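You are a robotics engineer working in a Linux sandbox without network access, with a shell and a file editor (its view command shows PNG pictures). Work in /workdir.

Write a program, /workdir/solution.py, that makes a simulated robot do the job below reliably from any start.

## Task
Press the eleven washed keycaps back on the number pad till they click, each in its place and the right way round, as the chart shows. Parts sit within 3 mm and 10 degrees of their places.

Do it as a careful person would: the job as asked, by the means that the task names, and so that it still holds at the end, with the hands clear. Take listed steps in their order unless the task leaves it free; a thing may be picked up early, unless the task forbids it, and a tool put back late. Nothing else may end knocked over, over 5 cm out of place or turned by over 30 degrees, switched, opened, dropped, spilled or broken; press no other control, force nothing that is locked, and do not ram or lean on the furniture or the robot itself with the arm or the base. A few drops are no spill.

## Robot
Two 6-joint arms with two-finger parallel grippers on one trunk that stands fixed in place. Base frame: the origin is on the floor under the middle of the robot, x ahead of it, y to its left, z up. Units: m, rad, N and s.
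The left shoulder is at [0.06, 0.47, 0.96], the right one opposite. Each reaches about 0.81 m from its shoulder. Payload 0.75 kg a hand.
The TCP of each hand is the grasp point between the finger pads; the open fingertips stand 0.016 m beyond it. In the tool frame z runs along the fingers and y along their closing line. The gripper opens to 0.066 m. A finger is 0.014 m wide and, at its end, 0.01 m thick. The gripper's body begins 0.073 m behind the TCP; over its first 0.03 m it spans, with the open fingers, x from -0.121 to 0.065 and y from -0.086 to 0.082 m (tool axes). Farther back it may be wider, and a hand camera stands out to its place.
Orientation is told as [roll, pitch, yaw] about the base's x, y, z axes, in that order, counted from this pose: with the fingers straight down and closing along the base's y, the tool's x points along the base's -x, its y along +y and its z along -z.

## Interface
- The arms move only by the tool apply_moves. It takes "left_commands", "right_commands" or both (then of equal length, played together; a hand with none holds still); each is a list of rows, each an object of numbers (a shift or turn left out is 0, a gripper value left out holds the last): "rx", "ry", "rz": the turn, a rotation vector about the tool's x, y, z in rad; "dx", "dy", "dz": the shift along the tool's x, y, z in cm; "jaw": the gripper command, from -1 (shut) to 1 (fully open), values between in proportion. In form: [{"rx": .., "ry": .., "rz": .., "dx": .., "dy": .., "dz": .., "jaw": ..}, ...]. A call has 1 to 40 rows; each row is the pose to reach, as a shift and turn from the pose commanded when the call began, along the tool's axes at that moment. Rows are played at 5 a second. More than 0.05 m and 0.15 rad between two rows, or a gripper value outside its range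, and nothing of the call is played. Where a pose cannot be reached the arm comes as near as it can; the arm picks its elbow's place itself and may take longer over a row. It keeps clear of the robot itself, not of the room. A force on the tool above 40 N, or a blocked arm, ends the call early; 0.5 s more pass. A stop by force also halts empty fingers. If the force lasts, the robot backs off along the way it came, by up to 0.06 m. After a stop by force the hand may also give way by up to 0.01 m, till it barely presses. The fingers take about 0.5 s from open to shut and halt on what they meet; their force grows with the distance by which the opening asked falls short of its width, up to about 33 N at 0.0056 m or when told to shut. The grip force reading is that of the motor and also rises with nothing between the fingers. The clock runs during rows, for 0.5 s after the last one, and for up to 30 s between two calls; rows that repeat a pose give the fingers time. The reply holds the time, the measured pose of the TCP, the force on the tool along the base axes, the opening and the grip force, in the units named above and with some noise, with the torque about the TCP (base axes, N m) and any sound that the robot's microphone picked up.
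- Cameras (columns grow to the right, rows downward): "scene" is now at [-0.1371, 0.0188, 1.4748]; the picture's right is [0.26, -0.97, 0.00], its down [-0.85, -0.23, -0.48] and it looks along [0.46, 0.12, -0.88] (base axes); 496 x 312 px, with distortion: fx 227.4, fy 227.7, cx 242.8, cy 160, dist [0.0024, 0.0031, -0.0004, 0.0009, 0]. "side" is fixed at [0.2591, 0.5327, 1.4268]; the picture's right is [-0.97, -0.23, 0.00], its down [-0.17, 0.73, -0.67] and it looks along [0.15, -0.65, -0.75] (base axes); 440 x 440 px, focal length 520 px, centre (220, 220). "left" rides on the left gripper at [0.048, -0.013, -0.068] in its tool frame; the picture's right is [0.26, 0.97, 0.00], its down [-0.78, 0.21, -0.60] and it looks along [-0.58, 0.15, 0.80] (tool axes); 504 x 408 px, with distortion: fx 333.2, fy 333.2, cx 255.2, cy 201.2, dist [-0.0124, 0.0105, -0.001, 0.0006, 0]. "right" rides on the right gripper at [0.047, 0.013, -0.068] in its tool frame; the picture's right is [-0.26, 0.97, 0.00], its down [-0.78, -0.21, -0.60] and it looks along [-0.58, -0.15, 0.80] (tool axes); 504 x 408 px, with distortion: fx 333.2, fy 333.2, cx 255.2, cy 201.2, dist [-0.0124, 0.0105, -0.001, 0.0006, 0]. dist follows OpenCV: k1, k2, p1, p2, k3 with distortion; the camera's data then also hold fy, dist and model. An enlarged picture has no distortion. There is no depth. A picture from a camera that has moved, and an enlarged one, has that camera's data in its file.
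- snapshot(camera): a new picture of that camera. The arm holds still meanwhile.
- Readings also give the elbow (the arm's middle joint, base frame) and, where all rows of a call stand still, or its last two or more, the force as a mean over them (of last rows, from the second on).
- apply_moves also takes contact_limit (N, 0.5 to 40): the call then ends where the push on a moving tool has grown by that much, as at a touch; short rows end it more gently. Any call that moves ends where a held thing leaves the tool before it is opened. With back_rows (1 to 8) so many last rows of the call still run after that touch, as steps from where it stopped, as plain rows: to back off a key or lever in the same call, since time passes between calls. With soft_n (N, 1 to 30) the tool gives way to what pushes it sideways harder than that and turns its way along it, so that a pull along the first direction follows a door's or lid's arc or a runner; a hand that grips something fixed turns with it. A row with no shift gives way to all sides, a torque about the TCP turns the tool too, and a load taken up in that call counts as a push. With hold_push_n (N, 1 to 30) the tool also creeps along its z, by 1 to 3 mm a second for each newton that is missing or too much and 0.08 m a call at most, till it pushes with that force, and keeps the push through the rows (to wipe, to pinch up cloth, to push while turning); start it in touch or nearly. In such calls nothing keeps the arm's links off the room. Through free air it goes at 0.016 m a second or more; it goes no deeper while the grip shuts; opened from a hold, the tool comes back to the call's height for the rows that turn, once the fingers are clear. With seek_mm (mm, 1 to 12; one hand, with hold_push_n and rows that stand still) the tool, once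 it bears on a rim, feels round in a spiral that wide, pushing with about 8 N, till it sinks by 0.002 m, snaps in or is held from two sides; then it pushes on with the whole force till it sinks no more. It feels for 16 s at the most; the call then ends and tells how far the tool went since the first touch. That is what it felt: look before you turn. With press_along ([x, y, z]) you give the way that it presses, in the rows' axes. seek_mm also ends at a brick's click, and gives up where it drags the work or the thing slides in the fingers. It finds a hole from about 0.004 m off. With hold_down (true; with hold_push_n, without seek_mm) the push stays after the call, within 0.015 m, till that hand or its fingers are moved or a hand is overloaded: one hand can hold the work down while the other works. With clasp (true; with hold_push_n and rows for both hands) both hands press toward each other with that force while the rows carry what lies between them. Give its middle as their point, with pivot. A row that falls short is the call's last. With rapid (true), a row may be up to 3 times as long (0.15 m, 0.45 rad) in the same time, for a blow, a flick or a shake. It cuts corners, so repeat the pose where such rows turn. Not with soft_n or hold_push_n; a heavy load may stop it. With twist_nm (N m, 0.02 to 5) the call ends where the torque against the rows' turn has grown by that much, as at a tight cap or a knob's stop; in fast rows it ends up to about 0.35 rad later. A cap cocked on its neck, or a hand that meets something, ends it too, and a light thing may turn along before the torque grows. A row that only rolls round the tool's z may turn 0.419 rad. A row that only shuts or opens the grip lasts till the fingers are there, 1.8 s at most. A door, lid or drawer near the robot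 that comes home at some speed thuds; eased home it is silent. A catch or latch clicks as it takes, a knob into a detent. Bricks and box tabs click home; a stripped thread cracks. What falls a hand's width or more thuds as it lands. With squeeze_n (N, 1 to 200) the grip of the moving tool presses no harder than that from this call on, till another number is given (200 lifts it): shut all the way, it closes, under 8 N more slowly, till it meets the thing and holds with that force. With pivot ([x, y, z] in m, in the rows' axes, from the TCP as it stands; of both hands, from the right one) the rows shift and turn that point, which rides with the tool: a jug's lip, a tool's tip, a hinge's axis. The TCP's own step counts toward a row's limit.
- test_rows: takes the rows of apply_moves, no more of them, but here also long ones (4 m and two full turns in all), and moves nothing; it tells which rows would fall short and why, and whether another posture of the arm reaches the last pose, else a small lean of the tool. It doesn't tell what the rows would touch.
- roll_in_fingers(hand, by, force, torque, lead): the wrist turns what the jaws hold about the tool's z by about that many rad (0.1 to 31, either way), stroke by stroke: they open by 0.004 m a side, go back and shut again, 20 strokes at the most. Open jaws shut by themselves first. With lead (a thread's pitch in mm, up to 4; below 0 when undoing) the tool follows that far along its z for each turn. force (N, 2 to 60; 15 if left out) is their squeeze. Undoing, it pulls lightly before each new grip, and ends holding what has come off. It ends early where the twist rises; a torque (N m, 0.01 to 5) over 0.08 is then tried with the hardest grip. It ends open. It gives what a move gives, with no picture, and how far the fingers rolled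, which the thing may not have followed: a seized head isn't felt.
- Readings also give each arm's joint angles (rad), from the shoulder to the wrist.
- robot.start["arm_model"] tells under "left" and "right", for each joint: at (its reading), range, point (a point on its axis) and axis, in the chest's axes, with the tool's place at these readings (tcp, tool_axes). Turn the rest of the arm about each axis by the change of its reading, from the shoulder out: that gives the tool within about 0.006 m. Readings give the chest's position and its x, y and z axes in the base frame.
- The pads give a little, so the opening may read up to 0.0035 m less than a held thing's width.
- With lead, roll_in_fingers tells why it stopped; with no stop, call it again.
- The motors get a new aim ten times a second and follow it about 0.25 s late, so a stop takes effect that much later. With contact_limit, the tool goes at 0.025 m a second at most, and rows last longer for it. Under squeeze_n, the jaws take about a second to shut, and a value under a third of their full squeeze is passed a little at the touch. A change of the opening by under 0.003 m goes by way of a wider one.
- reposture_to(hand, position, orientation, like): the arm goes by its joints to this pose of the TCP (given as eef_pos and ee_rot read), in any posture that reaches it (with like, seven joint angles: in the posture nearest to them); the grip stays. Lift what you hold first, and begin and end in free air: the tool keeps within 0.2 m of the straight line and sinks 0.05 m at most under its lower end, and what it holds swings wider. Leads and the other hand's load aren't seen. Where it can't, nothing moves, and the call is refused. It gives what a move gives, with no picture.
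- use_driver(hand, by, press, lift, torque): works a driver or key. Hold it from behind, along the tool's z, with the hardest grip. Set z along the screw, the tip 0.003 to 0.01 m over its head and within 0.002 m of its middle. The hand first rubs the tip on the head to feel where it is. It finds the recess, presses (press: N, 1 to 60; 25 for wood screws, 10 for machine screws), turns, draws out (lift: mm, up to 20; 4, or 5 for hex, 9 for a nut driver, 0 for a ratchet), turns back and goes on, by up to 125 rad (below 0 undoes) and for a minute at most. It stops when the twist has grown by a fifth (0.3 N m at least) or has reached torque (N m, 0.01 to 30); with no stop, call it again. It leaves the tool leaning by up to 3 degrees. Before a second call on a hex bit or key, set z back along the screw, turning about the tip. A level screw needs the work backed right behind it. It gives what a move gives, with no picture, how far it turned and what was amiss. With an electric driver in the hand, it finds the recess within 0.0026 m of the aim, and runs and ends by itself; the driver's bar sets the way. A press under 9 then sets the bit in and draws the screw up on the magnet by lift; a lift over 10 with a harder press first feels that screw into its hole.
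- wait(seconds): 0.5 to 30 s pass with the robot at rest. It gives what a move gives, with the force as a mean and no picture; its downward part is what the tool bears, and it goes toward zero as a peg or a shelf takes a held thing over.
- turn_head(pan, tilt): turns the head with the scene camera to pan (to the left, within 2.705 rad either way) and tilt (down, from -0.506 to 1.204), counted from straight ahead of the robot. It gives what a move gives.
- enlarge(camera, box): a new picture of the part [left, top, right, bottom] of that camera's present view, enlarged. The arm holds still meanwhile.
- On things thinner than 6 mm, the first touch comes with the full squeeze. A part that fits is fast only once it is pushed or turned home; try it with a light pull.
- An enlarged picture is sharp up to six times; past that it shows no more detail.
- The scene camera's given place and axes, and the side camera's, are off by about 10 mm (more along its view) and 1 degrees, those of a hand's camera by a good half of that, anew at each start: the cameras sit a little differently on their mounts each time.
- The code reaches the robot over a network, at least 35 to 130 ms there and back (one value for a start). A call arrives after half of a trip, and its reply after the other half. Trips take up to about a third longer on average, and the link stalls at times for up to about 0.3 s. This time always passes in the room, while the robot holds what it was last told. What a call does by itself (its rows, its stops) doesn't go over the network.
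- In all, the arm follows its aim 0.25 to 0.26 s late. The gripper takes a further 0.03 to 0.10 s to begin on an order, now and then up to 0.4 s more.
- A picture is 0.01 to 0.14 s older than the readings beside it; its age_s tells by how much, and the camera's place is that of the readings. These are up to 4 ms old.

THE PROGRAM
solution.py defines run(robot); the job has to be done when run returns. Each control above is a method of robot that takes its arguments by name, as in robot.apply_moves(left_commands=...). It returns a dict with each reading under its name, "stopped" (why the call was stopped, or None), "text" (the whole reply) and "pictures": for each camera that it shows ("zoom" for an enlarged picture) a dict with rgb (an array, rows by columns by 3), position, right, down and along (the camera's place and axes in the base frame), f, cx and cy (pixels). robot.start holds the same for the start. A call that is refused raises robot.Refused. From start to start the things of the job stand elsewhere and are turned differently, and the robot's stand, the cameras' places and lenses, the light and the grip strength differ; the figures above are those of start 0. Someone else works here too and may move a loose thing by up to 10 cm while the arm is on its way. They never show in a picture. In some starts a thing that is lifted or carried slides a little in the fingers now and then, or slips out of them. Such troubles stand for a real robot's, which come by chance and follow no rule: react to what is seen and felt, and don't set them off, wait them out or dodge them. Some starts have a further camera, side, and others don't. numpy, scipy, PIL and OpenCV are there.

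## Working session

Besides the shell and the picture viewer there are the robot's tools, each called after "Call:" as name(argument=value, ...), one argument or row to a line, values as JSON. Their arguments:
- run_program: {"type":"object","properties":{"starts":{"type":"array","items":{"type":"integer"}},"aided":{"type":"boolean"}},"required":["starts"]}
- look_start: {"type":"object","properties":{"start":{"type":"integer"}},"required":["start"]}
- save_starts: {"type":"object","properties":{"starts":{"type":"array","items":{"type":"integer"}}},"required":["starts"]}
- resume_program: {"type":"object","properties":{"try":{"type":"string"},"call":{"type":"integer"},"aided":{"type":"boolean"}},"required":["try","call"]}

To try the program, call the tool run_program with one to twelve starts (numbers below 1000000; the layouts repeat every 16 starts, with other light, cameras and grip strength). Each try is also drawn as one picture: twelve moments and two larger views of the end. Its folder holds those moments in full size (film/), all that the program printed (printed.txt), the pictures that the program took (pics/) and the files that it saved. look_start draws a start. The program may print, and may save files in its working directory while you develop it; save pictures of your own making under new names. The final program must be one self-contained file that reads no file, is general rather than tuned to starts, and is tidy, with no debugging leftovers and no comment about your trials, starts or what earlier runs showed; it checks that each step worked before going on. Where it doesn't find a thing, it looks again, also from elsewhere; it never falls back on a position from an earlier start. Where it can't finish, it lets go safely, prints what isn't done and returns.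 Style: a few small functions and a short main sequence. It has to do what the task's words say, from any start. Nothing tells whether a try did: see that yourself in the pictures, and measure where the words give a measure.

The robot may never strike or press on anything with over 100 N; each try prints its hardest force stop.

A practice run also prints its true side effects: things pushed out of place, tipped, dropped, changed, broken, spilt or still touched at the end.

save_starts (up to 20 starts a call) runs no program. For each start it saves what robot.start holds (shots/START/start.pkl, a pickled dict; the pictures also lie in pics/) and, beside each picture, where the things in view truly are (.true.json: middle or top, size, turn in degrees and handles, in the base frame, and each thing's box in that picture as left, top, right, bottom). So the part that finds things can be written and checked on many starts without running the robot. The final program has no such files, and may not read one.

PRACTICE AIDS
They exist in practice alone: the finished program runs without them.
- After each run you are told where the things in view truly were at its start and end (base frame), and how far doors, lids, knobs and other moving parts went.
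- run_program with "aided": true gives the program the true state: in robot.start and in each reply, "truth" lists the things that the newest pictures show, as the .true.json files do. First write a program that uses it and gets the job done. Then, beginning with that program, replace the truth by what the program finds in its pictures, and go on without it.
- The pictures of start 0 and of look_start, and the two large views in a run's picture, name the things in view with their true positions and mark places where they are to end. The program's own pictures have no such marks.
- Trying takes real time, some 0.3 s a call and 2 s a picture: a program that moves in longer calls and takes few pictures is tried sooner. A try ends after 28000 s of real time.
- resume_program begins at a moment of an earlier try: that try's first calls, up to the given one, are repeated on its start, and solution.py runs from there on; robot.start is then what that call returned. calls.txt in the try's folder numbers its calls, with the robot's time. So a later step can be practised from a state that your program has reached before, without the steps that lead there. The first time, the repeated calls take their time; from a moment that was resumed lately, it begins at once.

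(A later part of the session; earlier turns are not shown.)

```bash
cd /workdir && wc -l src/*.py && cat src/10_head.py src/20_geometry.py src/30_vision.py
```

```text
   32 src/10_head.py
   70 src/15_legends.py
   98 src/20_geometry.py
  280 src/30_vision.py
  186 src/35_shapes.py
  219 src/40_arm.py
  118 src/50_world.py
   85 src/55_moving.py
  237 src/60_looking.py
  141 src/70_planning.py
  164 src/80_skills.py
   90 src/90_main.py
 1720 total
"""Press the eleven keycaps back onto the number pad.

Lengths are in mm. A pose is a 4x4 matrix. A cap's frame lies in the middle of its top face and the
pad's frame over key 5 at the height of the key tops, both with y toward the top of the legends and
z up. A hand's frame lies between its fingertips, with the tool's axes.
"""
import base64
import re
from collections import namedtuple
from contextlib import suppress
from functools import cache
from itertools import combinations, product

import cv2
import numpy as np
from numpy.lib.stride_tricks import sliding_window_view
from numpy.linalg import inv, norm
from scipy.sparse import csr_matrix
from scipy.spatial.transform import Rotation

PITCH = 19.05
SEATS = {name: np.array([x * PITCH, y * PITCH, 0.]) for name, (x, y) in {
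    '7': (-1, 1), '8': (0, 1), '9': (1, 1), '4': (-1, 0), '5': (0, 0), '6': (1, 0),
    '1': (-1, -1), '2': (0, -1), '3': (1, -1), '0': (-.5, -2), '.': (1, -2),
    'Num': (-1, 2), '/': (0, 2), '*': (1, 2), '-': (2, 2), '+': (2, .5), 'Ent': (2, -1.5)}.items()}
CAPS, FIXED = list(SEATS)[:11], list(SEATS)[11:]
CAP_HEIGHT, PAD_HEIGHT = 11.5, 29.
STEM_MIDDLE = np.array([0., 0., -9.])
PAD_MIDDLE, PAD_HALF = np.array([9.5, 3., 0.]), np.array([46., 60.])
OPEN, TIP = 66., 6.
DOWN = np.diag([-1., 1., -1.])

# ---------------------------------------------------------------- geometry

def frame(turn=np.eye(3), place=(0., 0., 0.)):
    pose = np.eye(4)
    pose[:3, :3], pose[:3, 3] = turn, place
    return pose


def rotation(vector):
    return cv2.Rodrigues(np.array(vector, float))[0]


def twist(x):
    """The pose with the rotation vector x[:3] and the shift x[3:]."""
    return frame(rotation(x[:3]), x[3:])


def untwist(pose):
    return np.r_[Rotation.from_matrix(pose[:3, :3]).as_rotvec(), pose[:3, 3]]


def shift(x, y, z):
    return frame(place=(x, y, z))


def level(place, yaw):
    return twist(np.r_[0, 0, yaw, place])


def hand(place, yaw, lean=0.):
    """A hand that faces `yaw` and points down, or by -lean ahead."""
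    return level(place, yaw) @ frame(DOWN @ rotation((0, lean, 0)))


def at_height(pose, z):
    """The same pose, raised to z if it is lower."""
    return shift(0, 0, max(0, z - pose[2, 3])) @ pose


def tilt_of(pose):
    return np.arccos(np.clip(pose[2, 2], -1, 1))


def yaw_of(pose):
    return np.arctan2(pose[1, 0], pose[0, 0])


def wrapped(angle):
    return (angle + np.pi) % (2 * np.pi) - np.pi


def angle_about(axis, start, end):
    """The turn about an axis that takes one direction to another."""
    return np.arctan2(np.linalg.det([axis, start, end]), start @ end - (start @ axis) * (end @ axis))


def carry(pose, points):
    return np.asarray(points) @ pose[:3, :3].T + pose[:3, 3]


def spread(turn, place):
    """The covariance of a pose that is off by about that many degrees and mm."""
    return np.diag(np.r_[np.radians(np.ones(3) * turn), np.ones(3) * place] ** 2)


def adjoint(pose):
    """Carries a small twist from the frame `pose` over to the frame in which `pose` is given."""
    turn = pose[:3, :3]
    return np.block([[turn, np.zeros((3, 3))], [np.cross(pose[:3, 3], turn.T).T, turn]])


def half_size(name):
    """Half the width and depth of a key at its foot."""
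    return np.array([9 + PITCH / 2 * (name == '0'), 9 + PITCH / 2 * (name in ('+', 'Ent'))])


def rectangle(pose, half):
    return carry(pose, [(x * half[0], y * half[1], 0) for x in (-1, 1) for y in (-1, 1)])


def cap_corners(name):
    foot = half_size(name)
    return np.array([[sx * (foot[0] - taper), sy * (foot[1] - taper), z] for sx in (-1, 1)
                     for sy in (-1, 1) for taper, z in ((1.95, 0), (0, -CAP_HEIGHT))])


def finger_corners(width, side, length):
    """The wedge that ends a finger: four corners at its tip, then four that far up."""
    return np.array([[edge * (5.03 + .275 * up) - .06 * up, side * (width / 2 + out), -up]
                     for up in (0, length) for edge in (1, -1)
                     for out in (.06 + .097 * up, 1.76 + .44 * up)])


def finger_points(width, lengths=(0, 8, 16, 28, 42, 60)):
    """Points that span both fingers, with their blunt ends."""
    return np.array([(x * max(TIP, 5 + .275 * up), side * (width / 2 + y * max(10, 2 + .44 * up)), -up)
                     for up in lengths for x in (-1, 0, 1) for y in (0, .5, 1) for side in (1, -1)])

# ---------------------------------------------------------------- pictures

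def blur(image, sigma):
    return cv2.GaussianBlur(image, (0, 0), sigma)


def disc(size):
    return cv2.getStructuringElement(cv2.MORPH_ELLIPSE, (int(size) | 1,) * 2)


def shrunk(image, count):
    return cv2.resize(image, (count, count), interpolation=cv2.INTER_AREA)


def dark_marks(patch, size):
    """How much darker each point is than its surroundings, for strokes under `size` samples wide."""
    ground = cv2.morphologyEx(patch, cv2.MORPH_CLOSE, disc(size))
    return (ground - patch) / (ground + 8)


def light_marks(patch, size):
    ground = cv2.morphologyEx(patch, cv2.MORPH_OPEN, disc(size))
    return (patch - ground) / (ground + 8)


def read_legends():
    sheet = cv2.imdecode(np.frombuffer(base64.b64decode(LEGEND_SHEET), np.uint8), 0)
    return {name: np.float32(tile[::-1] > 0) for name, tile in zip(SEATS, np.split(sheet, len(SEATS)))}


INK = read_legends()
MISMATCH = None, None, 0.
ALL_ROUND = range(0, 360, 12)


def legend(name, count):
    """A key's legend on count x count samples over 14 mm, with y growing with the row."""
    return shrunk(INK[name], count)


def grid(middle, half, count):
    """count x count points that cover a level square."""
    steps = (np.arange(count) + .5) * 2 * half / count - half
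    x, y = np.meshgrid(steps, steps)
    return np.dstack([x, y, 0 * x]) + middle


class View:
    """One picture without distortion. Its methods take a thing's pose in the camera's frame."""

    def __init__(self, picture):
        rgb = picture['rgb'].astype(np.float32)
        self.gray = rgb.mean(2)
        self.red = (rgb[..., 0] - rgb[..., 1:].mean(2)) / (rgb.sum(2) + 40)
        self.tone = np.log(rgb + 12)
        self.clear = np.ones_like(self.gray)
        self.focal, self.centre = picture['f'], np.array([picture['cx'], picture['cy']])

    def pixels(self, pose, points):
        points = carry(pose, points)
        return self.centre + self.focal * points[..., :2] / np.maximum(points[..., 2:], 1)

    def sample(self, image, pixels):
        pixels = pixels.astype(np.float32)
        return cv2.remap(image, pixels[..., 0], pixels[..., 1], cv2.INTER_LINEAR)

    def hide(self, pose, corners):
        """Marks what a convex body covers."""
        hull = cv2.convexHull(np.int32(self.pixels(pose, corners).clip(-3e4, 3e4)))
        cv2.fillConvexPoly(self.clear, hull, 0)

    def flat(self, image, pose, points):
        """The image at a grid of points, and where these are in plain sight."""
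        pixels = self.pixels(pose, points)
        return self.sample(image, pixels), self.sample(self.clear, pixels) > .99


def camera_pose(picture):
    axes = np.array([picture[axis] for axis in ('right', 'down', 'along')]).T
    return frame(Rotation.from_matrix(axes).as_matrix(), 1000 * np.array(picture['position']))


def slides(pose, points):
    """How far points seem to move within their level plane for each part of a small twist."""
    ray = points - inv(pose)[:3, 3]
    moves = np.concatenate([np.cross(np.eye(3), points[:, None]), np.eye(3) + 0 * points[:, None]], 1)
    return (moves[..., :2] - moves[..., 2:] * (ray[:, None, :2] / ray[:, None, 2:])).transpose(0, 2, 1)


def legend_terms(view, pose, name, middle, soft):
    """Compares a legend with the picture: (Jacobian, residual, likeness), or None if it is hidden."""
    count = 35 if soft > .45 else 70
    step = 14 / count
    points = grid(middle, 7, count)
    patch, clear = view.flat(view.gray, pose, grid(middle, 7, 140))
    patch, clear = shrunk(patch, 70), shrunk(np.float32(clear), count) > .99
    patch = shrunk(light_marks(patch, 15) if name in FIXED else dark_marks(patch, 19), count)
    clear &= np.abs(points - middle).max(2) < 6.5
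    pixel = norm(carry(pose, middle)) / view.focal
    ink = blur(legend(name, count), .7 * pixel / step + .1)
    if (ink * clear).sum() < .45 * ink.sum():
        return None
    weight = blur(np.float32(clear), soft / step) + 1e-6
    patch, ink = (blur(image * clear, soft / step) / weight for image in (patch, ink))
    slope = np.dstack(np.gradient(ink, step)[::-1])[clear]
    patch, ink, points = patch[clear], ink[clear], points[clear]
    shading = np.c_[np.ones(len(ink)), (points - middle)[:, :2]]
    jacobian = -np.einsum('ni,nij->nj', slope, slides(pose, points))
    columns = np.c_[patch, ink, jacobian]
    columns -= shading @ np.linalg.lstsq(shading, columns, rcond=None)[0]
    patch, ink, jacobian = columns[:, 0], columns[:, 1], columns[:, 2:]
    likeness = patch @ ink / (norm(patch) * norm(ink) + 1e-9)
    if likeness < .3:
        return MISMATCH
    residual = patch * (ink @ ink) / (patch @ ink) - ink
    trust = 1 / (1 + (residual / (3 * np.median(np.abs(residual)) + .15)) ** 2)
    gain = np.sqrt(trust) * step / (.08 + .25 * pixel + 1.5 * (1 - likeness))
    return jacobian * gain[:, None], residual * gain, likeness


def stem_terms(view, pose, name, covered, soft):
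    """Compares the middle of a bare red stem with the picture, as legend_terms does."""
    middle = SEATS[name] + STEM_MIDDLE
    ray = inv(pose)[:3, 3] - middle
    path = middle + np.outer(np.linspace(-1, 9, 11), ray / ray[2])
    for key in covered:
        if (np.abs(path - SEATS[key])[:, :2] < half_size(key) + 2.5 - .17 * np.arange(11)[:, None]).all(1).any():
            return None
    points = grid(middle, 8, 64)
    patch, clear = view.flat(view.red, pose, points)
    count, labels, stats, _ = cv2.connectedComponentsWithStats(np.uint8(blur(patch, 1) > .1))
    if not clear[20:44, 20:44].all():
        return None
    if count < 2:
        return MISMATCH
    blob = labels == 1 + stats[1:, 4].argmax()
    rim = cv2.dilate(np.uint8(blob), disc(5)) > 0
    if not 7 < blob.sum() / 16 < 20 + 25 * norm(ray[:2]) / ray[2] or not clear[rim].all():
        return None
    sigma = .12 + .25 * norm(ray) / view.focal + soft / 4
    offset = (points[blob].mean(0) - middle)[:2]
    return slides(pose, middle[None])[0] / sigma, offset / sigma, 1 - norm(offset) / (4 + 8 * soft)


def fit_pose(marks, guess, doubt, start=None):
    """Refines a pose on the marks that marks(pose, soft) reports.

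    Gives the pose, its covariance and the likeness of each mark that was in sight.
    """
    prior = inv(doubt)
    pose = guess if start is None else start
    for soft, least in zip((1., .8, .6, .5, .3, .2, .2, .2), (.3, .4, .5, .6, .6, .65, .7, .7)):
        terms = {name: term for name, term in marks(pose, soft).items() if term}
        good = [term for term in terms.values() if term[2] > least]
        known = prior + sum(jacobian.T @ jacobian for jacobian, _, _ in good)
        pull = sum(jacobian.T @ residual for jacobian, residual, _ in good)
        pose = pose @ twist(np.linalg.solve(known, pull - prior @ untwist(inv(guess) @ pose)))
    return pose, inv(known), {name: term[2] for name, term in terms.items()}


def fit_cap(view, name, guess, doubt, start=None):
    pose, doubt, seen = fit_pose(
        lambda pose, soft: {name: legend_terms(view, pose, name, np.zeros(3), soft)}, guess, doubt, start)
    return pose, doubt, seen.get(name, 0.)


def fit_pad(view, seated, guess, doubt, start=None):
    covered = FIXED + list(seated)
    return fit_pose(lambda pose, soft: {
        name: legend_terms(view, pose, name, SEATS[name], soft) if name in covered
        else stem_terms(view, pose, name, covered, soft) for name in SEATS}, guess, doubt, start)


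def peak(scores):
    row, column = np.unravel_index(scores.argmax(), scores.shape)
    return scores[row, column], row, column


def normalised(rows):
    rows = rows - rows.mean(-1, keepdims=True)
    return rows / np.sqrt((rows ** 2).sum(-1, keepdims=True) + .0004 * rows.shape[-1])


@cache
def template(name, yaw, size):
    """A legend turned by `yaw` degrees, with a blank margin, as a row."""
    tile = np.pad(blur(legend(name, size), .6), size // 6)
    turn = cv2.getRotationMatrix2D(((len(tile) - 1) / 2,) * 2, -yaw, 1)
    return normalised(cv2.warpAffine(tile, turn, tile.shape).ravel())


def search_caps(view, pose, reach, names, yaws, size, least=.5):
    """Looks in the plane of `pose` for legends of `size` samples: (likeness, name, pose) for each place, best first."""
    step, side = 14 / size, size + size // 6 * 2
    count = 2 * round(reach / step) + side
    points = grid(np.zeros(3), count * step / 2, count)
    patch, clear = view.flat(blur(view.gray, .4 * step * view.focal / norm(pose[:3, 3])), pose, points)
    marks = dark_marks(patch, 4 / step) * cv2.erode(np.uint8(clear), disc(3))
    trials = list(product(names, yaws))
    bank = np.array([template(name, yaw, size) for name, yaw in trials])
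    scores = (normalised(row.reshape(len(row), -1)) @ bank.T for row in sliding_window_view(marks, (side, side)))
    best, choice = map(np.array, zip(*((row.max(1), row.argmax(1)) for row in scores)))
    found = []
    while best.max() > least:
        score, row, column = peak(best)
        name, yaw = trials[choice[row, column]]
        place = points[row, column] + np.array([1, 1, 0]) * (side - 1) * step / 2
        found.append((score, name, pose @ level(place, np.radians(yaw))))
        cv2.circle(best, (int(column), int(row)), round(12 / step), 0, -1)
    return found


def search_pad(view, pose, reach, seated, yaws):
    """Looks for the pad's stems and legends around `pose`: (marks that agree, pose)."""
    count, rim = 2 * round(reach), 60
    points = grid(np.zeros(3), count / 2 + rim, count + 2 * rim)
    shrink = .4 * view.focal / norm(pose[:3, 3]) + .01
    red, clear = view.flat(blur(view.red, shrink), pose, points + STEM_MIDDLE)
    stems = blur(np.clip((red - blur(red, 5)) / .08, 0, 1) * clear, 1.3)
    gray, clear = view.flat(blur(view.gray, shrink), pose, points)
    clear = cv2.erode(np.uint8(clear), disc(5))
    light = blur(np.clip(light_marks(gray, 5) / .5, 0, 1) * clear, 1.5) * .7
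    dark = blur(np.clip(dark_marks(gray, 5) / .3, 0, 1) * clear, 2.)
    best = 0, pose
    for yaw in np.radians(yaws):
        total = np.zeros((count, count), np.float32)
        for name, seat in SEATS.items():
            x, y, _ = np.round(carry(level(np.zeros(3), yaw), seat)).astype(int) + rim
            total += (light if name in FIXED else dark if name in seated else stems)[y:y + count, x:x + count]
        score, row, column = peak(total)
        if score > best[0]:
            best = score, pose @ level(points[row + rim, column + rim], yaw)
    return best


def finger_outline(view, pose, width, edges=None):
    """Points on the outline of both fingertips, their outward normals and the edges they lie on."""
    corners = view.pixels(pose, np.vstack([finger_corners(width, side, 22) for side in (1, -1)]))
    if edges is None:
        hulls = [first + cv2.convexHull(np.float32(corners[first:first + 8]), returnPoints=False).ravel()
                 for first in (0, 8)]
        edges = np.array([(a, b, part) for hull in hulls for a, b in zip(hull, np.roll(hull, -1))
                          if min(a % 8, b % 8) < 4 and a // 2 != b // 2 for part in np.linspace(.1, .9, 9)])
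    first, last = corners[edges[:, 0].astype(int)], corners[edges[:, 1].astype(int)]
    along = (last - first) / norm(last - first, axis=1)[:, None]
    return first + edges[:, 2:] * (last - first), along[:, ::-1] * (1, -1), edges


def fit_fingers(views, guess):
    """The hand's pose in its camera's frame, from (view, opening) pairs that show the dark fingers."""
    def contrast(pose, reach):
        total = 0
        for view, width in views:
            points, normals, _ = finger_outline(view, pose, width)
            outer, inner = view.sample(view.gray, np.stack([points + reach * normals, points - reach * normals]))
            total += np.clip((outer - inner) / (outer + inner + 20), -.25, .25).mean()
        return total / len(views)

    pose = guess
    for step, span in ((3, 5), (1, 2)):
        steps = step * (np.indices((2 * span + 1,) * 3).reshape(3, -1).T - span)
        pose = max((pose @ shift(*offset) for offset in steps), key=lambda trial: contrast(trial, 3 * step))
    prior = inv(spread(.4, 10))
    for reach in (6, 4, 3, 2, 2):
        known, pull = prior.copy(), -prior @ untwist(inv(guess) @ pose)
        for view, width in views:
            points, normals, edges = finger_outline(view, pose, width)
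            offsets = np.arange(-reach, reach + .1, .25)
            rise = np.gradient(view.sample(blur(view.gray, .7), points[:, None] + normals[:, None] * offsets[:, None]), axis=1)
            top = np.maximum(rise - .6 * rise.max(1, keepdims=True), 0) + 1e-9
            residual = top @ offsets / top.sum(1)
            weight = np.clip(rise.max(1) - 1, 0, 1) / (1 + (4 * residual / reach) ** 2) / .6 ** 2
            jacobian = np.stack([((finger_outline(view, pose @ twist(nudge), width, edges)[0] - points) * normals).sum(1)
                                 for nudge in 1e-4 * np.eye(6)], 1) / 1e-4
            known += jacobian.T @ (jacobian * weight[:, None])
            pull += jacobian.T @ (residual * weight)
        pose = pose @ twist(np.linalg.solve(known, pull))
    return pose, contrast(pose, 2)
```

```bash
cd /workdir && cat src/35_shapes.py src/40_arm.py
```

```text
# ---------------------------------------------------------------- caps that lie askew

FACES = np.array([(0, 4, 6, 2), (1, 3, 7, 5), (0, 2, 3, 1), (4, 5, 7, 6), (0, 1, 5, 4), (2, 6, 7, 3)])
CAP_MIDDLE = np.array([0, 0, -CAP_HEIGHT / 2])
SOCKET = 2.15
Shape = namedtuple('Shape', 'points tangents normals')


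def unit(vectors):
    return vectors / norm(vectors, axis=-1, keepdims=True)


def face_normals(name):
    quads = cap_corners(name)[FACES]
    return unit(np.cross(quads[:, 1] - quads[:, 0], quads[:, 3] - quads[:, 0]))


@cache
def edges(name):
    """Points on a cap's edges and round its socket, each with its direction and the normals of two faces."""
    corners, normals = cap_corners(name), face_normals(name)
    socket = np.sign(corners) * (SOCKET, SOCKET, CAP_HEIGHT)
    lines = [(corners[a], corners[b], normals[np.isin(FACES, (a, b)).sum(1) == 2])
             for a, b in combinations(range(8), 2) if a ^ b in (1, 2, 4)]
    lines += [(socket[a], socket[b], normals[[1, 1]]) for a, b in zip(FACES[1], np.roll(FACES[1], 1))]
    rows = [(a + part * (b - a), unit(b - a), faces) for a, b, faces in lines
            for part in np.linspace(.15, .85, 2 + int(norm(b - a) / 3))]
    return Shape(*map(np.array, zip(*rows)))


@cache
def filling(name):
    """Points that fill a cap."""
    corners = cap_corners(name)
    return np.array([(corners[6] + part * (corners[7] - corners[6])) * (x, y, 1)
                     for part in np.linspace(0, 1, 9) for x, y in product(np.linspace(-1, 1, 13), repeat=2)])


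@cache
def blanks(name):
    """Points on the plain parts of a cap's faces, with their normals."""
    quads, normals = cap_corners(name)[FACES], face_normals(name)
    rows = [(np.array([(1 - u) * (1 - v), u * (1 - v), u * v, (1 - u) * v]) @ quads[face], 0, normals[[face, face]])
            for face in range(1, 6) for u, v in product(np.linspace(.2, .8, 5), repeat=2)
            if face > 1 or max(abs(u - .5), abs(v - .5)) > .25]
    return Shape(*map(np.array, zip(*rows)))


def facing(shape, toward):
    """Which points of a shape can be seen from these directions: edges even at a glance, faces only fairly square."""
    return np.einsum('mfi,...i->...mf', shape.normals, toward).max(-1) > (.15 if shape.tangents.any() else .4)


def edge_terms(view, pose, name, soft):
    """Compares a cap's edges with the picture, as legend_terms does."""
    shape, eye = edges(name), inv(pose)[:3, 3]
    front = facing(shape, unit(eye - CAP_MIDDLE))
    seen = front & view.flat(view.gray, pose, shape.points[None])[1][0]
    if seen.sum() <= .6 * front.sum():
        return None
    points = shape.points[seen]
    across = unit(np.cross(shape.tangents[seen], eye - points))
    offsets = np.linspace(-1, 1, 31) * (.4 + 2.2 * soft)
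    strip = points[:, None] + across[:, None] * offsets[:, None]
    profile = sum(view.flat(view.tone, pose, strip + along * shape.tangents[seen, None])[0] for along in (-.7, 0, .7))
    step = offsets[1] - offsets[0]
    rise = norm(np.gradient(cv2.GaussianBlur(profile / 3, (0, 1), (.1 + .15 * soft) / step), step, axis=1), axis=2)
    rise[:, 1:-1] *= (rise[:, 1:-1] >= rise[:, 2:]) & (rise[:, 1:-1] >= rise[:, :-2])
    support = (rise ** 2 / (rise ** 2 + .12 ** 2) * np.exp(-1.5 * (offsets / offsets[-1]) ** 2))[:, 1:-1]
    residual, support = offsets[1:-1][support.argmax(1)], support.max(1)
    gain = support / (.3 + soft / 2)
    return np.c_[np.cross(points, across), across] * gain[:, None], residual * gain, support.mean()


def roughness(view, pose, name):
    """Which part of a cap's plain faces shows an edge or is dark in the picture."""
    shape = blanks(name)
    points = shape.points[facing(shape, unit(inv(pose)[:3, 3] - CAP_MIDDLE))]
    if not len(points):
        return 0
    steps = np.vstack([np.eye(3), -np.eye(3)]) @ pose[:3, :3] * .6
    around, clear = view.flat(view.tone, pose, points[:, None] + steps)
    change = norm(np.ptp(around, axis=1), axis=1)
    return np.mean(change ** 2 / (change ** 2 + .2 ** 2) * clear.all(1))


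def dullness(view, pose, name):
    """By how much a cap fails to stand out as light in the picture."""
    shades = view.flat(view.gray, pose, .7 * (edges(name).points[None] - CAP_MIDDLE) + CAP_MIDDLE)[0]
    return np.clip(1.5 - np.percentile(shades, 80) / np.median(view.gray[::4, ::4]), 0, .5)


def top_in_sight(pose):
    return unit(inv(pose)[:3, 3])[2] > .35


def fit_shape(view, name, guess, doubt, start):
    """Refines the pose of a cap that may lie any way up: (likeness, pose). A legend counts for more than edges."""
    def marks(pose, soft):
        return {'edges': edge_terms(view, pose, name, soft),
                'legend': top_in_sight(start) and legend_terms(view, pose, name, np.zeros(3), soft)}

    pose, _, seen = fit_pose(marks, guess, doubt, start)
    likeness = seen.get('edges', 0) - roughness(view, pose, name) - .4 * dullness(view, pose, name)
    if top_in_sight(pose):
        return 5 * (seen.get('legend', 0) - .83) + likeness / 2, pose
    middle, beside = (view.flat(view.gray, pose, grid((x, 0, -CAP_HEIGHT), 1.4, 4))[0].mean() for x in (0, 5.5))
    return likeness - (unit(inv(pose)[:3, 3])[2] < -.3 and middle > .8 * beside), pose


def search_legend(view, pose, reach, name, count):
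    """Looks for a legend at any tilt around the middle of a frame: that many of (likeness, pose), best first."""
    ray = unit(inv(pose)[:3, 3])
    square = pose @ frame(rotation(np.cross((0, 0, 1), ray)), 5 * ray)
    planes = [square @ twist([tilt * np.cos(way), tilt * np.sin(way), 0, 0, 0, 0])
              for tilt, ways in ((0, 1), (.5, 6), (.8, 10), (1.05, 14)) for way in np.linspace(0, 2 * np.pi, ways, False)]
    found = [(score, pose) for plane in planes
             for score, _, pose in search_caps(view, plane, 1.3 * reach, [name], ALL_ROUND, 20, .6)[:2]]
    return sorted(found, key=lambda trial: -trial[0])[:count]


@cache
def postures(name):
    """Turns that cover all the ways in which a cap may lie."""
    step, pitches = (7.5, [*range(-30, 31, 10), 80]) if name == '0' else (15, range(-30, 31, 15))
    angles = list(product(np.arange(0, 360, step), pitches, np.linspace(0, 180, 12)))
    return Rotation.from_euler('ZYX', angles, degrees=True).as_matrix()


def search_shapes(view, pose, reach, name, count):
    """Looks for a cap's edges around the middle of a level frame: that many of (likeness, pose), best first."""
    rim, ray = round(1.3 * norm(cap_corners(name)[1])) + 5, unit(inv(pose)[:3, 3])
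    size = 2 * (reach + rim) + 1
    patch, clear = view.flat(view.tone, pose, grid(np.zeros(3), size / 2, 3 * size))
    down, along = np.gradient(blur(patch, 1), 1 / 3, axis=(0, 1))
    whole = (down ** 2 + along ** 2).sum(2) + .12 ** 2
    maps = [(((down * np.cos(way) - along * np.sin(way)) ** 2).sum(2) / whole) ** 3 for way in np.arange(8) * np.pi / 8]
    maps = [blur(cv2.dilate(blur(np.float32(image), 1) * clear, disc(3)), 1.5) for image in maps]
    maps = np.array([shrunk(image, size) for image in maps + [.12 ** 2 / whole - 1]])
    windows = sliding_window_view(maps, (2 * reach + 1,) * 2, (1, 2)).reshape(-1, (2 * reach + 1) ** 2)
    turns = postures(name)[(ray @ postures(name))[:, 2] < .45]
    project = np.c_[np.eye(2), -ray[:2] / ray[2]] @ turns
    scores = 0
    for shape in (edges(name), blanks(name)):
        x, y = (project @ (shape.points - CAP_MIDDLE).T).round().clip(-rim, rim).astype(int).transpose(1, 0, 2) + rim
        kind = 8
        if shape.tangents.any():
            u, v = (project @ shape.tangents.T).transpose(1, 0, 2)
            kind = np.round(np.arctan2(v, u) * 8 / np.pi).astype(int) % 8
        seen, cell = facing(shape, ray @ turns), (kind * (2 * rim + 1) + y) * (2 * rim + 1) + x
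        weights = np.float32(seen / (seen.sum(1, keepdims=True) + 8))[seen]
        scores += csr_matrix((weights, (seen.nonzero()[0], cell[seen])), (len(turns), len(windows))) @ windows
    found = []
    for _ in range(count):
        score, turn, place = peak(scores)
        y, x = np.array(divmod(place, 2 * reach + 1)) - reach
        found.append((score, pose @ frame(turns[turn], (x, y, 0)) @ shift(*-CAP_MIDDLE)))
        near = norm(np.indices((2 * reach + 1,) * 2).reshape(2, -1).T - reach - (y, x), axis=1) < 5
        scores[np.ix_(np.einsum('tij,ij->t', turns, turns[turn]) > 2.8, near)] = -1
    return found



def fit_askew(view, name, middle, reach, starts=()):
    """The likeliest way for a cap to lie near the middle of a level frame: (likeness, pose)."""
    trials = search_shapes(view, middle, reach, name, 24) + search_legend(view, middle, reach, name, 12)
    trials += [(0, start) for start in starts]
    for count in (5, 1):
        fits = [fit_shape(view, name, pose, spread(12, 4), pose) for _, pose in trials]
        trials = sorted(fits, key=lambda fit: -fit[0])[:count]
    return trials[0]


def search_blobs(view, pose, reach):
    """Looks in the plane of `pose` for spots of a cap's size that stand out from the ground: points, best first."""
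    points = grid(np.zeros(3), reach + 20, reach + 20)
    patch, clear = view.flat(blur(view.tone, view.focal / norm(pose[:3, 3])), pose, points)
    patch = np.uint8(patch * 45)
    odd = blur(norm(patch - np.float32(cv2.medianBlur(patch, 23)), axis=2) / 45 * clear, 2)[10:-10, 10:-10]
    found = []
    while odd.max() > .15:
        _, row, column = peak(odd)
        found.append(points[row + 10, column + 10])
        cv2.circle(odd, (int(column), int(row)), 12, 0, -1)
    return found

# ---------------------------------------------------------------- arms

JOINTS = [0, 1, 3, 4, 5, 6]
NEARLY_STRAIGHT, EMPTY = .3, 6.
FINGERTIPS = shift(2.7, 0, 16)
# How far a joint's command must lead its angle to turn it down or up (rad), and its stiffness (N mm/rad).
LEADS = np.array([[-5.5, 5.5], [-35, -7], [-15, -3.5], [-3, 3], [-2.5, 2.5], [-7, 7]]) / 1000
STIFFNESS = np.array([43, 265, 227, 10, 37, 10]) * 1000.


class Setback(Exception):
    """A step did not work out."""


class Missing(Setback):
    """A thing was looked for everywhere in vain."""


class Arm:
    """One arm with its hand camera. Poses are those of the fingertips as they truly stand."""

    def __init__(self, robot, side):
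        self.robot, self.side = robot, side
        start, model = robot.start, robot.start['arm_model'][side]
        chest = frame(np.array(start['chest axes']).T, 1000 * np.array(start['chest position']))
        axes = np.array(model['axis'])[JOINTS] @ chest[:3, :3].T
        self.axes = axes / norm(axes, axis=1)[:, None]
        self.points = carry(chest, 1000 * np.array(model['point'])[JOINTS])
        self.rest, self.limits = np.array(model['at'])[JOINTS], np.array(model['range'])[JOINTS]
        self.rest_pose = chest @ frame(Rotation.from_matrix(np.array(model['tool_axes']).T).as_matrix(),
                                       1000 * np.array(model['tcp']))
        self.outward, self.clicks = np.sign(self.points[0, 1]), 0
        self.take(start)
        self.in_camera = inv(camera_pose(start['pictures'][side])) @ self.read @ FINGERTIPS
        self.errors = np.zeros(12)
        self.trim, self.unsure = np.zeros(6), 1.
        self.command = self.led(self.angles, 0)
        self.holding, self.held, self.direct = None, None, False

    def take(self, reply):
        """Notes the readings of a reply."""
        turn = Rotation.from_euler('xyz', reply[self.side + '_ee_rot']).as_matrix() @ DOWN
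        self.read = frame(turn, 1000 * np.array(reply[self.side + '_eef_pos']))
        self.angles = self.solve(self.read)
        self.width = 1000 * reply[self.side + '_width']
        self.touching = reply[self.side + '_ft_force'][2] > 4
        self.clicks += bool(re.search('^heard.*(snap|click)', reply['text'], re.MULTILINE))
        self.stopped = reply['stopped']

    def call(self, control, **arguments):
        try:
            self.take(control(**arguments))
        except self.robot.Refused as refusal:
            raise Setback(refusal) from refusal

    def chain(self, angles):
        """The TCP's pose at these joint angles, and each joint's twist about the base's origin."""
        pose, twists = np.eye(4), []
        for axis, point, angle in zip(self.axes, self.points, angles - self.rest):
            twists.append(np.r_[pose[:3, :3] @ axis, pose[:3, :3] @ point + pose[:3, 3]])
            turn = rotation(axis * angle)
            pose = pose @ frame(turn, point - turn @ point)
        twists = np.array(twists)
        return pose @ self.rest_pose, np.c_[twists[:, :3], np.cross(twists[:, 3:], twists[:, :3])].T

    def solve(self, goal):
        """The joint angles, elbow up, that put the TCP at `goal`; the arm is straight if that is too far."""
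        axes, motion = self.axes, goal @ inv(self.rest_pose)
        shoulder, elbow, wrist = self.points[[1, 2, 4]]
        upper, fore, out = elbow - shoulder, wrist - elbow, carry(motion, wrist) - shoulder
        bend = np.arccos(min(1, (out @ out - upper @ upper - fore @ fore) / (2 * norm(upper) * norm(fore))))
        bend -= angle_about(axes[2], upper, fore)
        swing = angle_about(axes[0], upper + fore, out)
        dip = angle_about(axes[1], upper + rotation(axes[2] * bend) @ fore, out @ rotation(axes[0] * swing))
        left = (rotation(axes[0] * swing) @ rotation(axes[1] * (dip + bend))).T @ motion[:3, :3]
        roll = angle_about(axes[3], axes[5], left @ axes[5])
        left = rotation(-axes[3] * roll) @ left
        pitch = angle_about(axes[4], axes[5], left @ axes[5])
        spin = angle_about(axes[5], axes[4], rotation(-axes[4] * pitch) @ left @ axes[4])
        return wrapped(self.rest + (swing, dip, bend, roll, pitch, spin))

    def tips(self, angles):
        """Where the fingertips stand at these joint readings."""
        return self.chain(angles + self.errors[:6])[0] @ FINGERTIPS @ twist(self.errors[6:])

    @property
    def pose(self):
        return self.read @ inv(self.chain(self.angles)[0]) @ self.tips(self.angles)

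    @property
    def camera(self):
        return self.pose @ inv(self.in_camera)

    def posture(self, pose):
        """The joint readings that put the fingertips at `pose`, or None if it is out of reach."""
        angles = self.solve(pose @ inv(FINGERTIPS @ twist(self.errors[6:]))) - self.errors[:6]
        inside = (angles > self.limits[:, 0] + .04).all() and (angles < self.limits[:, 1] - .04).all()
        return angles if inside and min(angles[2], angles[4]) > NEARLY_STRAIGHT else None

    def play(self, commands, width=None, **options):
        """Commands a list of joint angles, one a row, and raises if the arm is stopped."""
        steps, last = [], self.command
        for angles in commands:
            change = untwist(inv(self.chain(last)[0]) @ self.chain(angles)[0])
            count = int(max(norm(change[:3]) / .14, norm(change[3:]) / 42)) + 1
            steps += [last + (angles - last) * part / count for part in range(1, count + 1)]
            last = angles
        for first in range(0, len(steps), 20):
            base, rows = inv(self.chain(self.command)[0]), []
            for angles in steps[first:first + 20]:
                row = untwist(base @ self.chain(angles)[0]) * (1, 1, 1, .1, .1, .1)
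                rows.append(dict(zip(('rx', 'ry', 'rz', 'dx', 'dy', 'dz'), row.round(6).tolist())))
                if width is not None:
                    rows[-1]['jaw'] = float(np.clip(2 * width / OPEN - 1, -1, 1))
            self.call(self.robot.apply_moves, **{self.side + '_commands': rows}, **options)
            self.command = self.angles if self.stopped else angles
            if self.stopped or self.holding and self.width < EMPTY:
                raise Setback(self.stopped or 'the fingers are empty')

    def reset(self, angles):
        """Commands a posture outright, where rows would count from a command that is not known."""
        pose = self.chain(self.led(angles, 0))[0]
        self.call(self.robot.reposture_to, hand=self.side, position=(pose[:3, 3] / 1000).tolist(),
                  orientation=Rotation.from_matrix(pose[:3, :3] @ DOWN).as_euler('xyz').tolist(),
                  like=np.insert(angles, 2, 0).tolist())
        self.command = self.led(angles, 0)

    def led(self, angles, way):
        """The command that brings the joints to `angles` when they turn that way, or holds them there."""
        return angles + self.trim + LEADS.mean(1) + np.ptp(LEADS, axis=1) / 2 * np.clip(way / 5e-4, -1, 1)

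    def line(self, start, goal, pace):
        """Postures that take the TCP straight from one posture to another, `pace` mm a row."""
        here, there = self.chain(start)[0], self.chain(goal)[0]
        turn = max(norm(untwist(inv(here) @ there)[:3]), *np.abs(goal - start))
        count = int(max(norm(there[:3, 3] - here[:3, 3]) / pace, turn / .12)) + 1
        path = []
        for part in np.arange(1, count) / count:
            angles = start + part * (goal - start)
            pose = frame(self.chain(angles)[0][:3, :3], here[:3, 3] + part * (there - here)[:3, 3])
            straight = self.solve(pose)
            path.append(straight if straight[2] > NEARLY_STRAIGHT and abs(straight[5] - angles[5]) < 1 else angles)
        return path + [goal]

    def follow(self, postures, pace=25, width=None):
        """Goes through postures on straight lines, and ends in the middle of the joints' slack, where they don't creep."""
        commands, last = [], self.angles
        for posture in postures:
            for n, angles in enumerate(self.line(last, posture, pace)):
                commands += [self.led(last, angles - last)] * (n == 0) + [self.led(angles, angles - last)]
                last = angles
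        self.play(commands + commands[-1:] * 2 + [self.led(last, 0)], width)

    def reach(self, pose):
        angles = self.posture(pose)
        if angles is None:
            raise Setback('out of reach')
        return angles

    def move(self, *poses, pace=25, width=None):
        """Goes to within a few mm of each pose in turn."""
        self.follow([self.reach(pose) for pose in poses], pace, width)

    def jacobian(self, angles):
        """How the fingertips move with each joint."""
        pose, twists = self.chain(angles + self.errors[:6])
        return twists[3:] + np.cross(twists[:3].T, (pose @ FINGERTIPS)[:3, 3]).T

    def run_up(self, angles, drop):
        """A turn of every joint that, in sum, lowers the fingertips by `drop`."""
        way = np.array([3, 0, 10, 0, 0, 10]) / 1000 * min(1, drop / 4)
        jacobian = self.jacobian(angles)
        way[[1, 3, 4]] = np.linalg.solve(jacobian[:, [1, 3, 4]], (0, 0, -drop) - jacobian @ way)
        return way

    def lower_to(self, pose, width=None):
        """Comes down onto a pose, always with the same run-up, so that friction takes the same toll."""
        angles = self.reach(pose)
        self.unsure += min(1, 3 * np.abs(angles - self.angles).max()) + .05
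        self.follow([angles - self.run_up(angles, 5), angles], width=width)
        if not self.touching:
            self.unsure /= 1 + self.unsure
            self.trim = (self.trim + self.unsure * (angles - self.angles).clip(-.008, .008)).clip(-.014, .014)

    def settle(self, pose, across, upright, width=None):
        """Lowers the fingertips onto a pose until the readings show them that near to it, or they touch something."""
        for slack in np.linspace(1, 1.6, 9):
            self.lower_to(pose, width)
            miss = (pose - self.pose)[:3, 3]
            if norm(miss[:2]) < across * slack and abs(miss[2]) < upright * slack:
                return True
            if self.touching:
                break
        return False

    def push(self, pose, force):
        """Bears down with about that many newtons on what stands at `pose`."""
        angles = self.reach(pose)
        self.play([self.led(angles, self.run_up(angles, 5)) - self.jacobian(angles)[2] * force / STIFFNESS] * 2)

    def grip(self, width, squeeze=200):
        self.play([self.command], width, squeeze_n=squeeze)

    def look(self, points=None, zoom=6):
        """A picture of these points of the room, or of all that the camera sees."""
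        whole = self.robot.start['pictures'][self.side]
        size = np.array(whole['rgb'].shape[1::-1])
        box = np.r_[0, 0, size]
        if points is not None:
            seen = carry(inv(self.camera), points)
            pixels = ((whole['cx'], whole['cy']) + whole['f'] * seen[:, :2] / np.maximum(seen[:, 2:], 1)).clip(0, size)
            half = size / 2 * np.clip((np.ptp(pixels, axis=0) / size).max(), 1 / zoom, 1)
            middle = np.clip((pixels.min(0) + pixels.max(0)) / 2, half, size - half)
            box = np.r_[middle - half, middle + half]
        view = View(self.robot.enlarge(camera=self.side, box=[round(edge) for edge in box])['pictures']['zoom'])
        for side in (1, -1):
            view.hide(self.in_camera, finger_corners(self.width - .8, side, 55) + (0, 0, .4))
        return view
```

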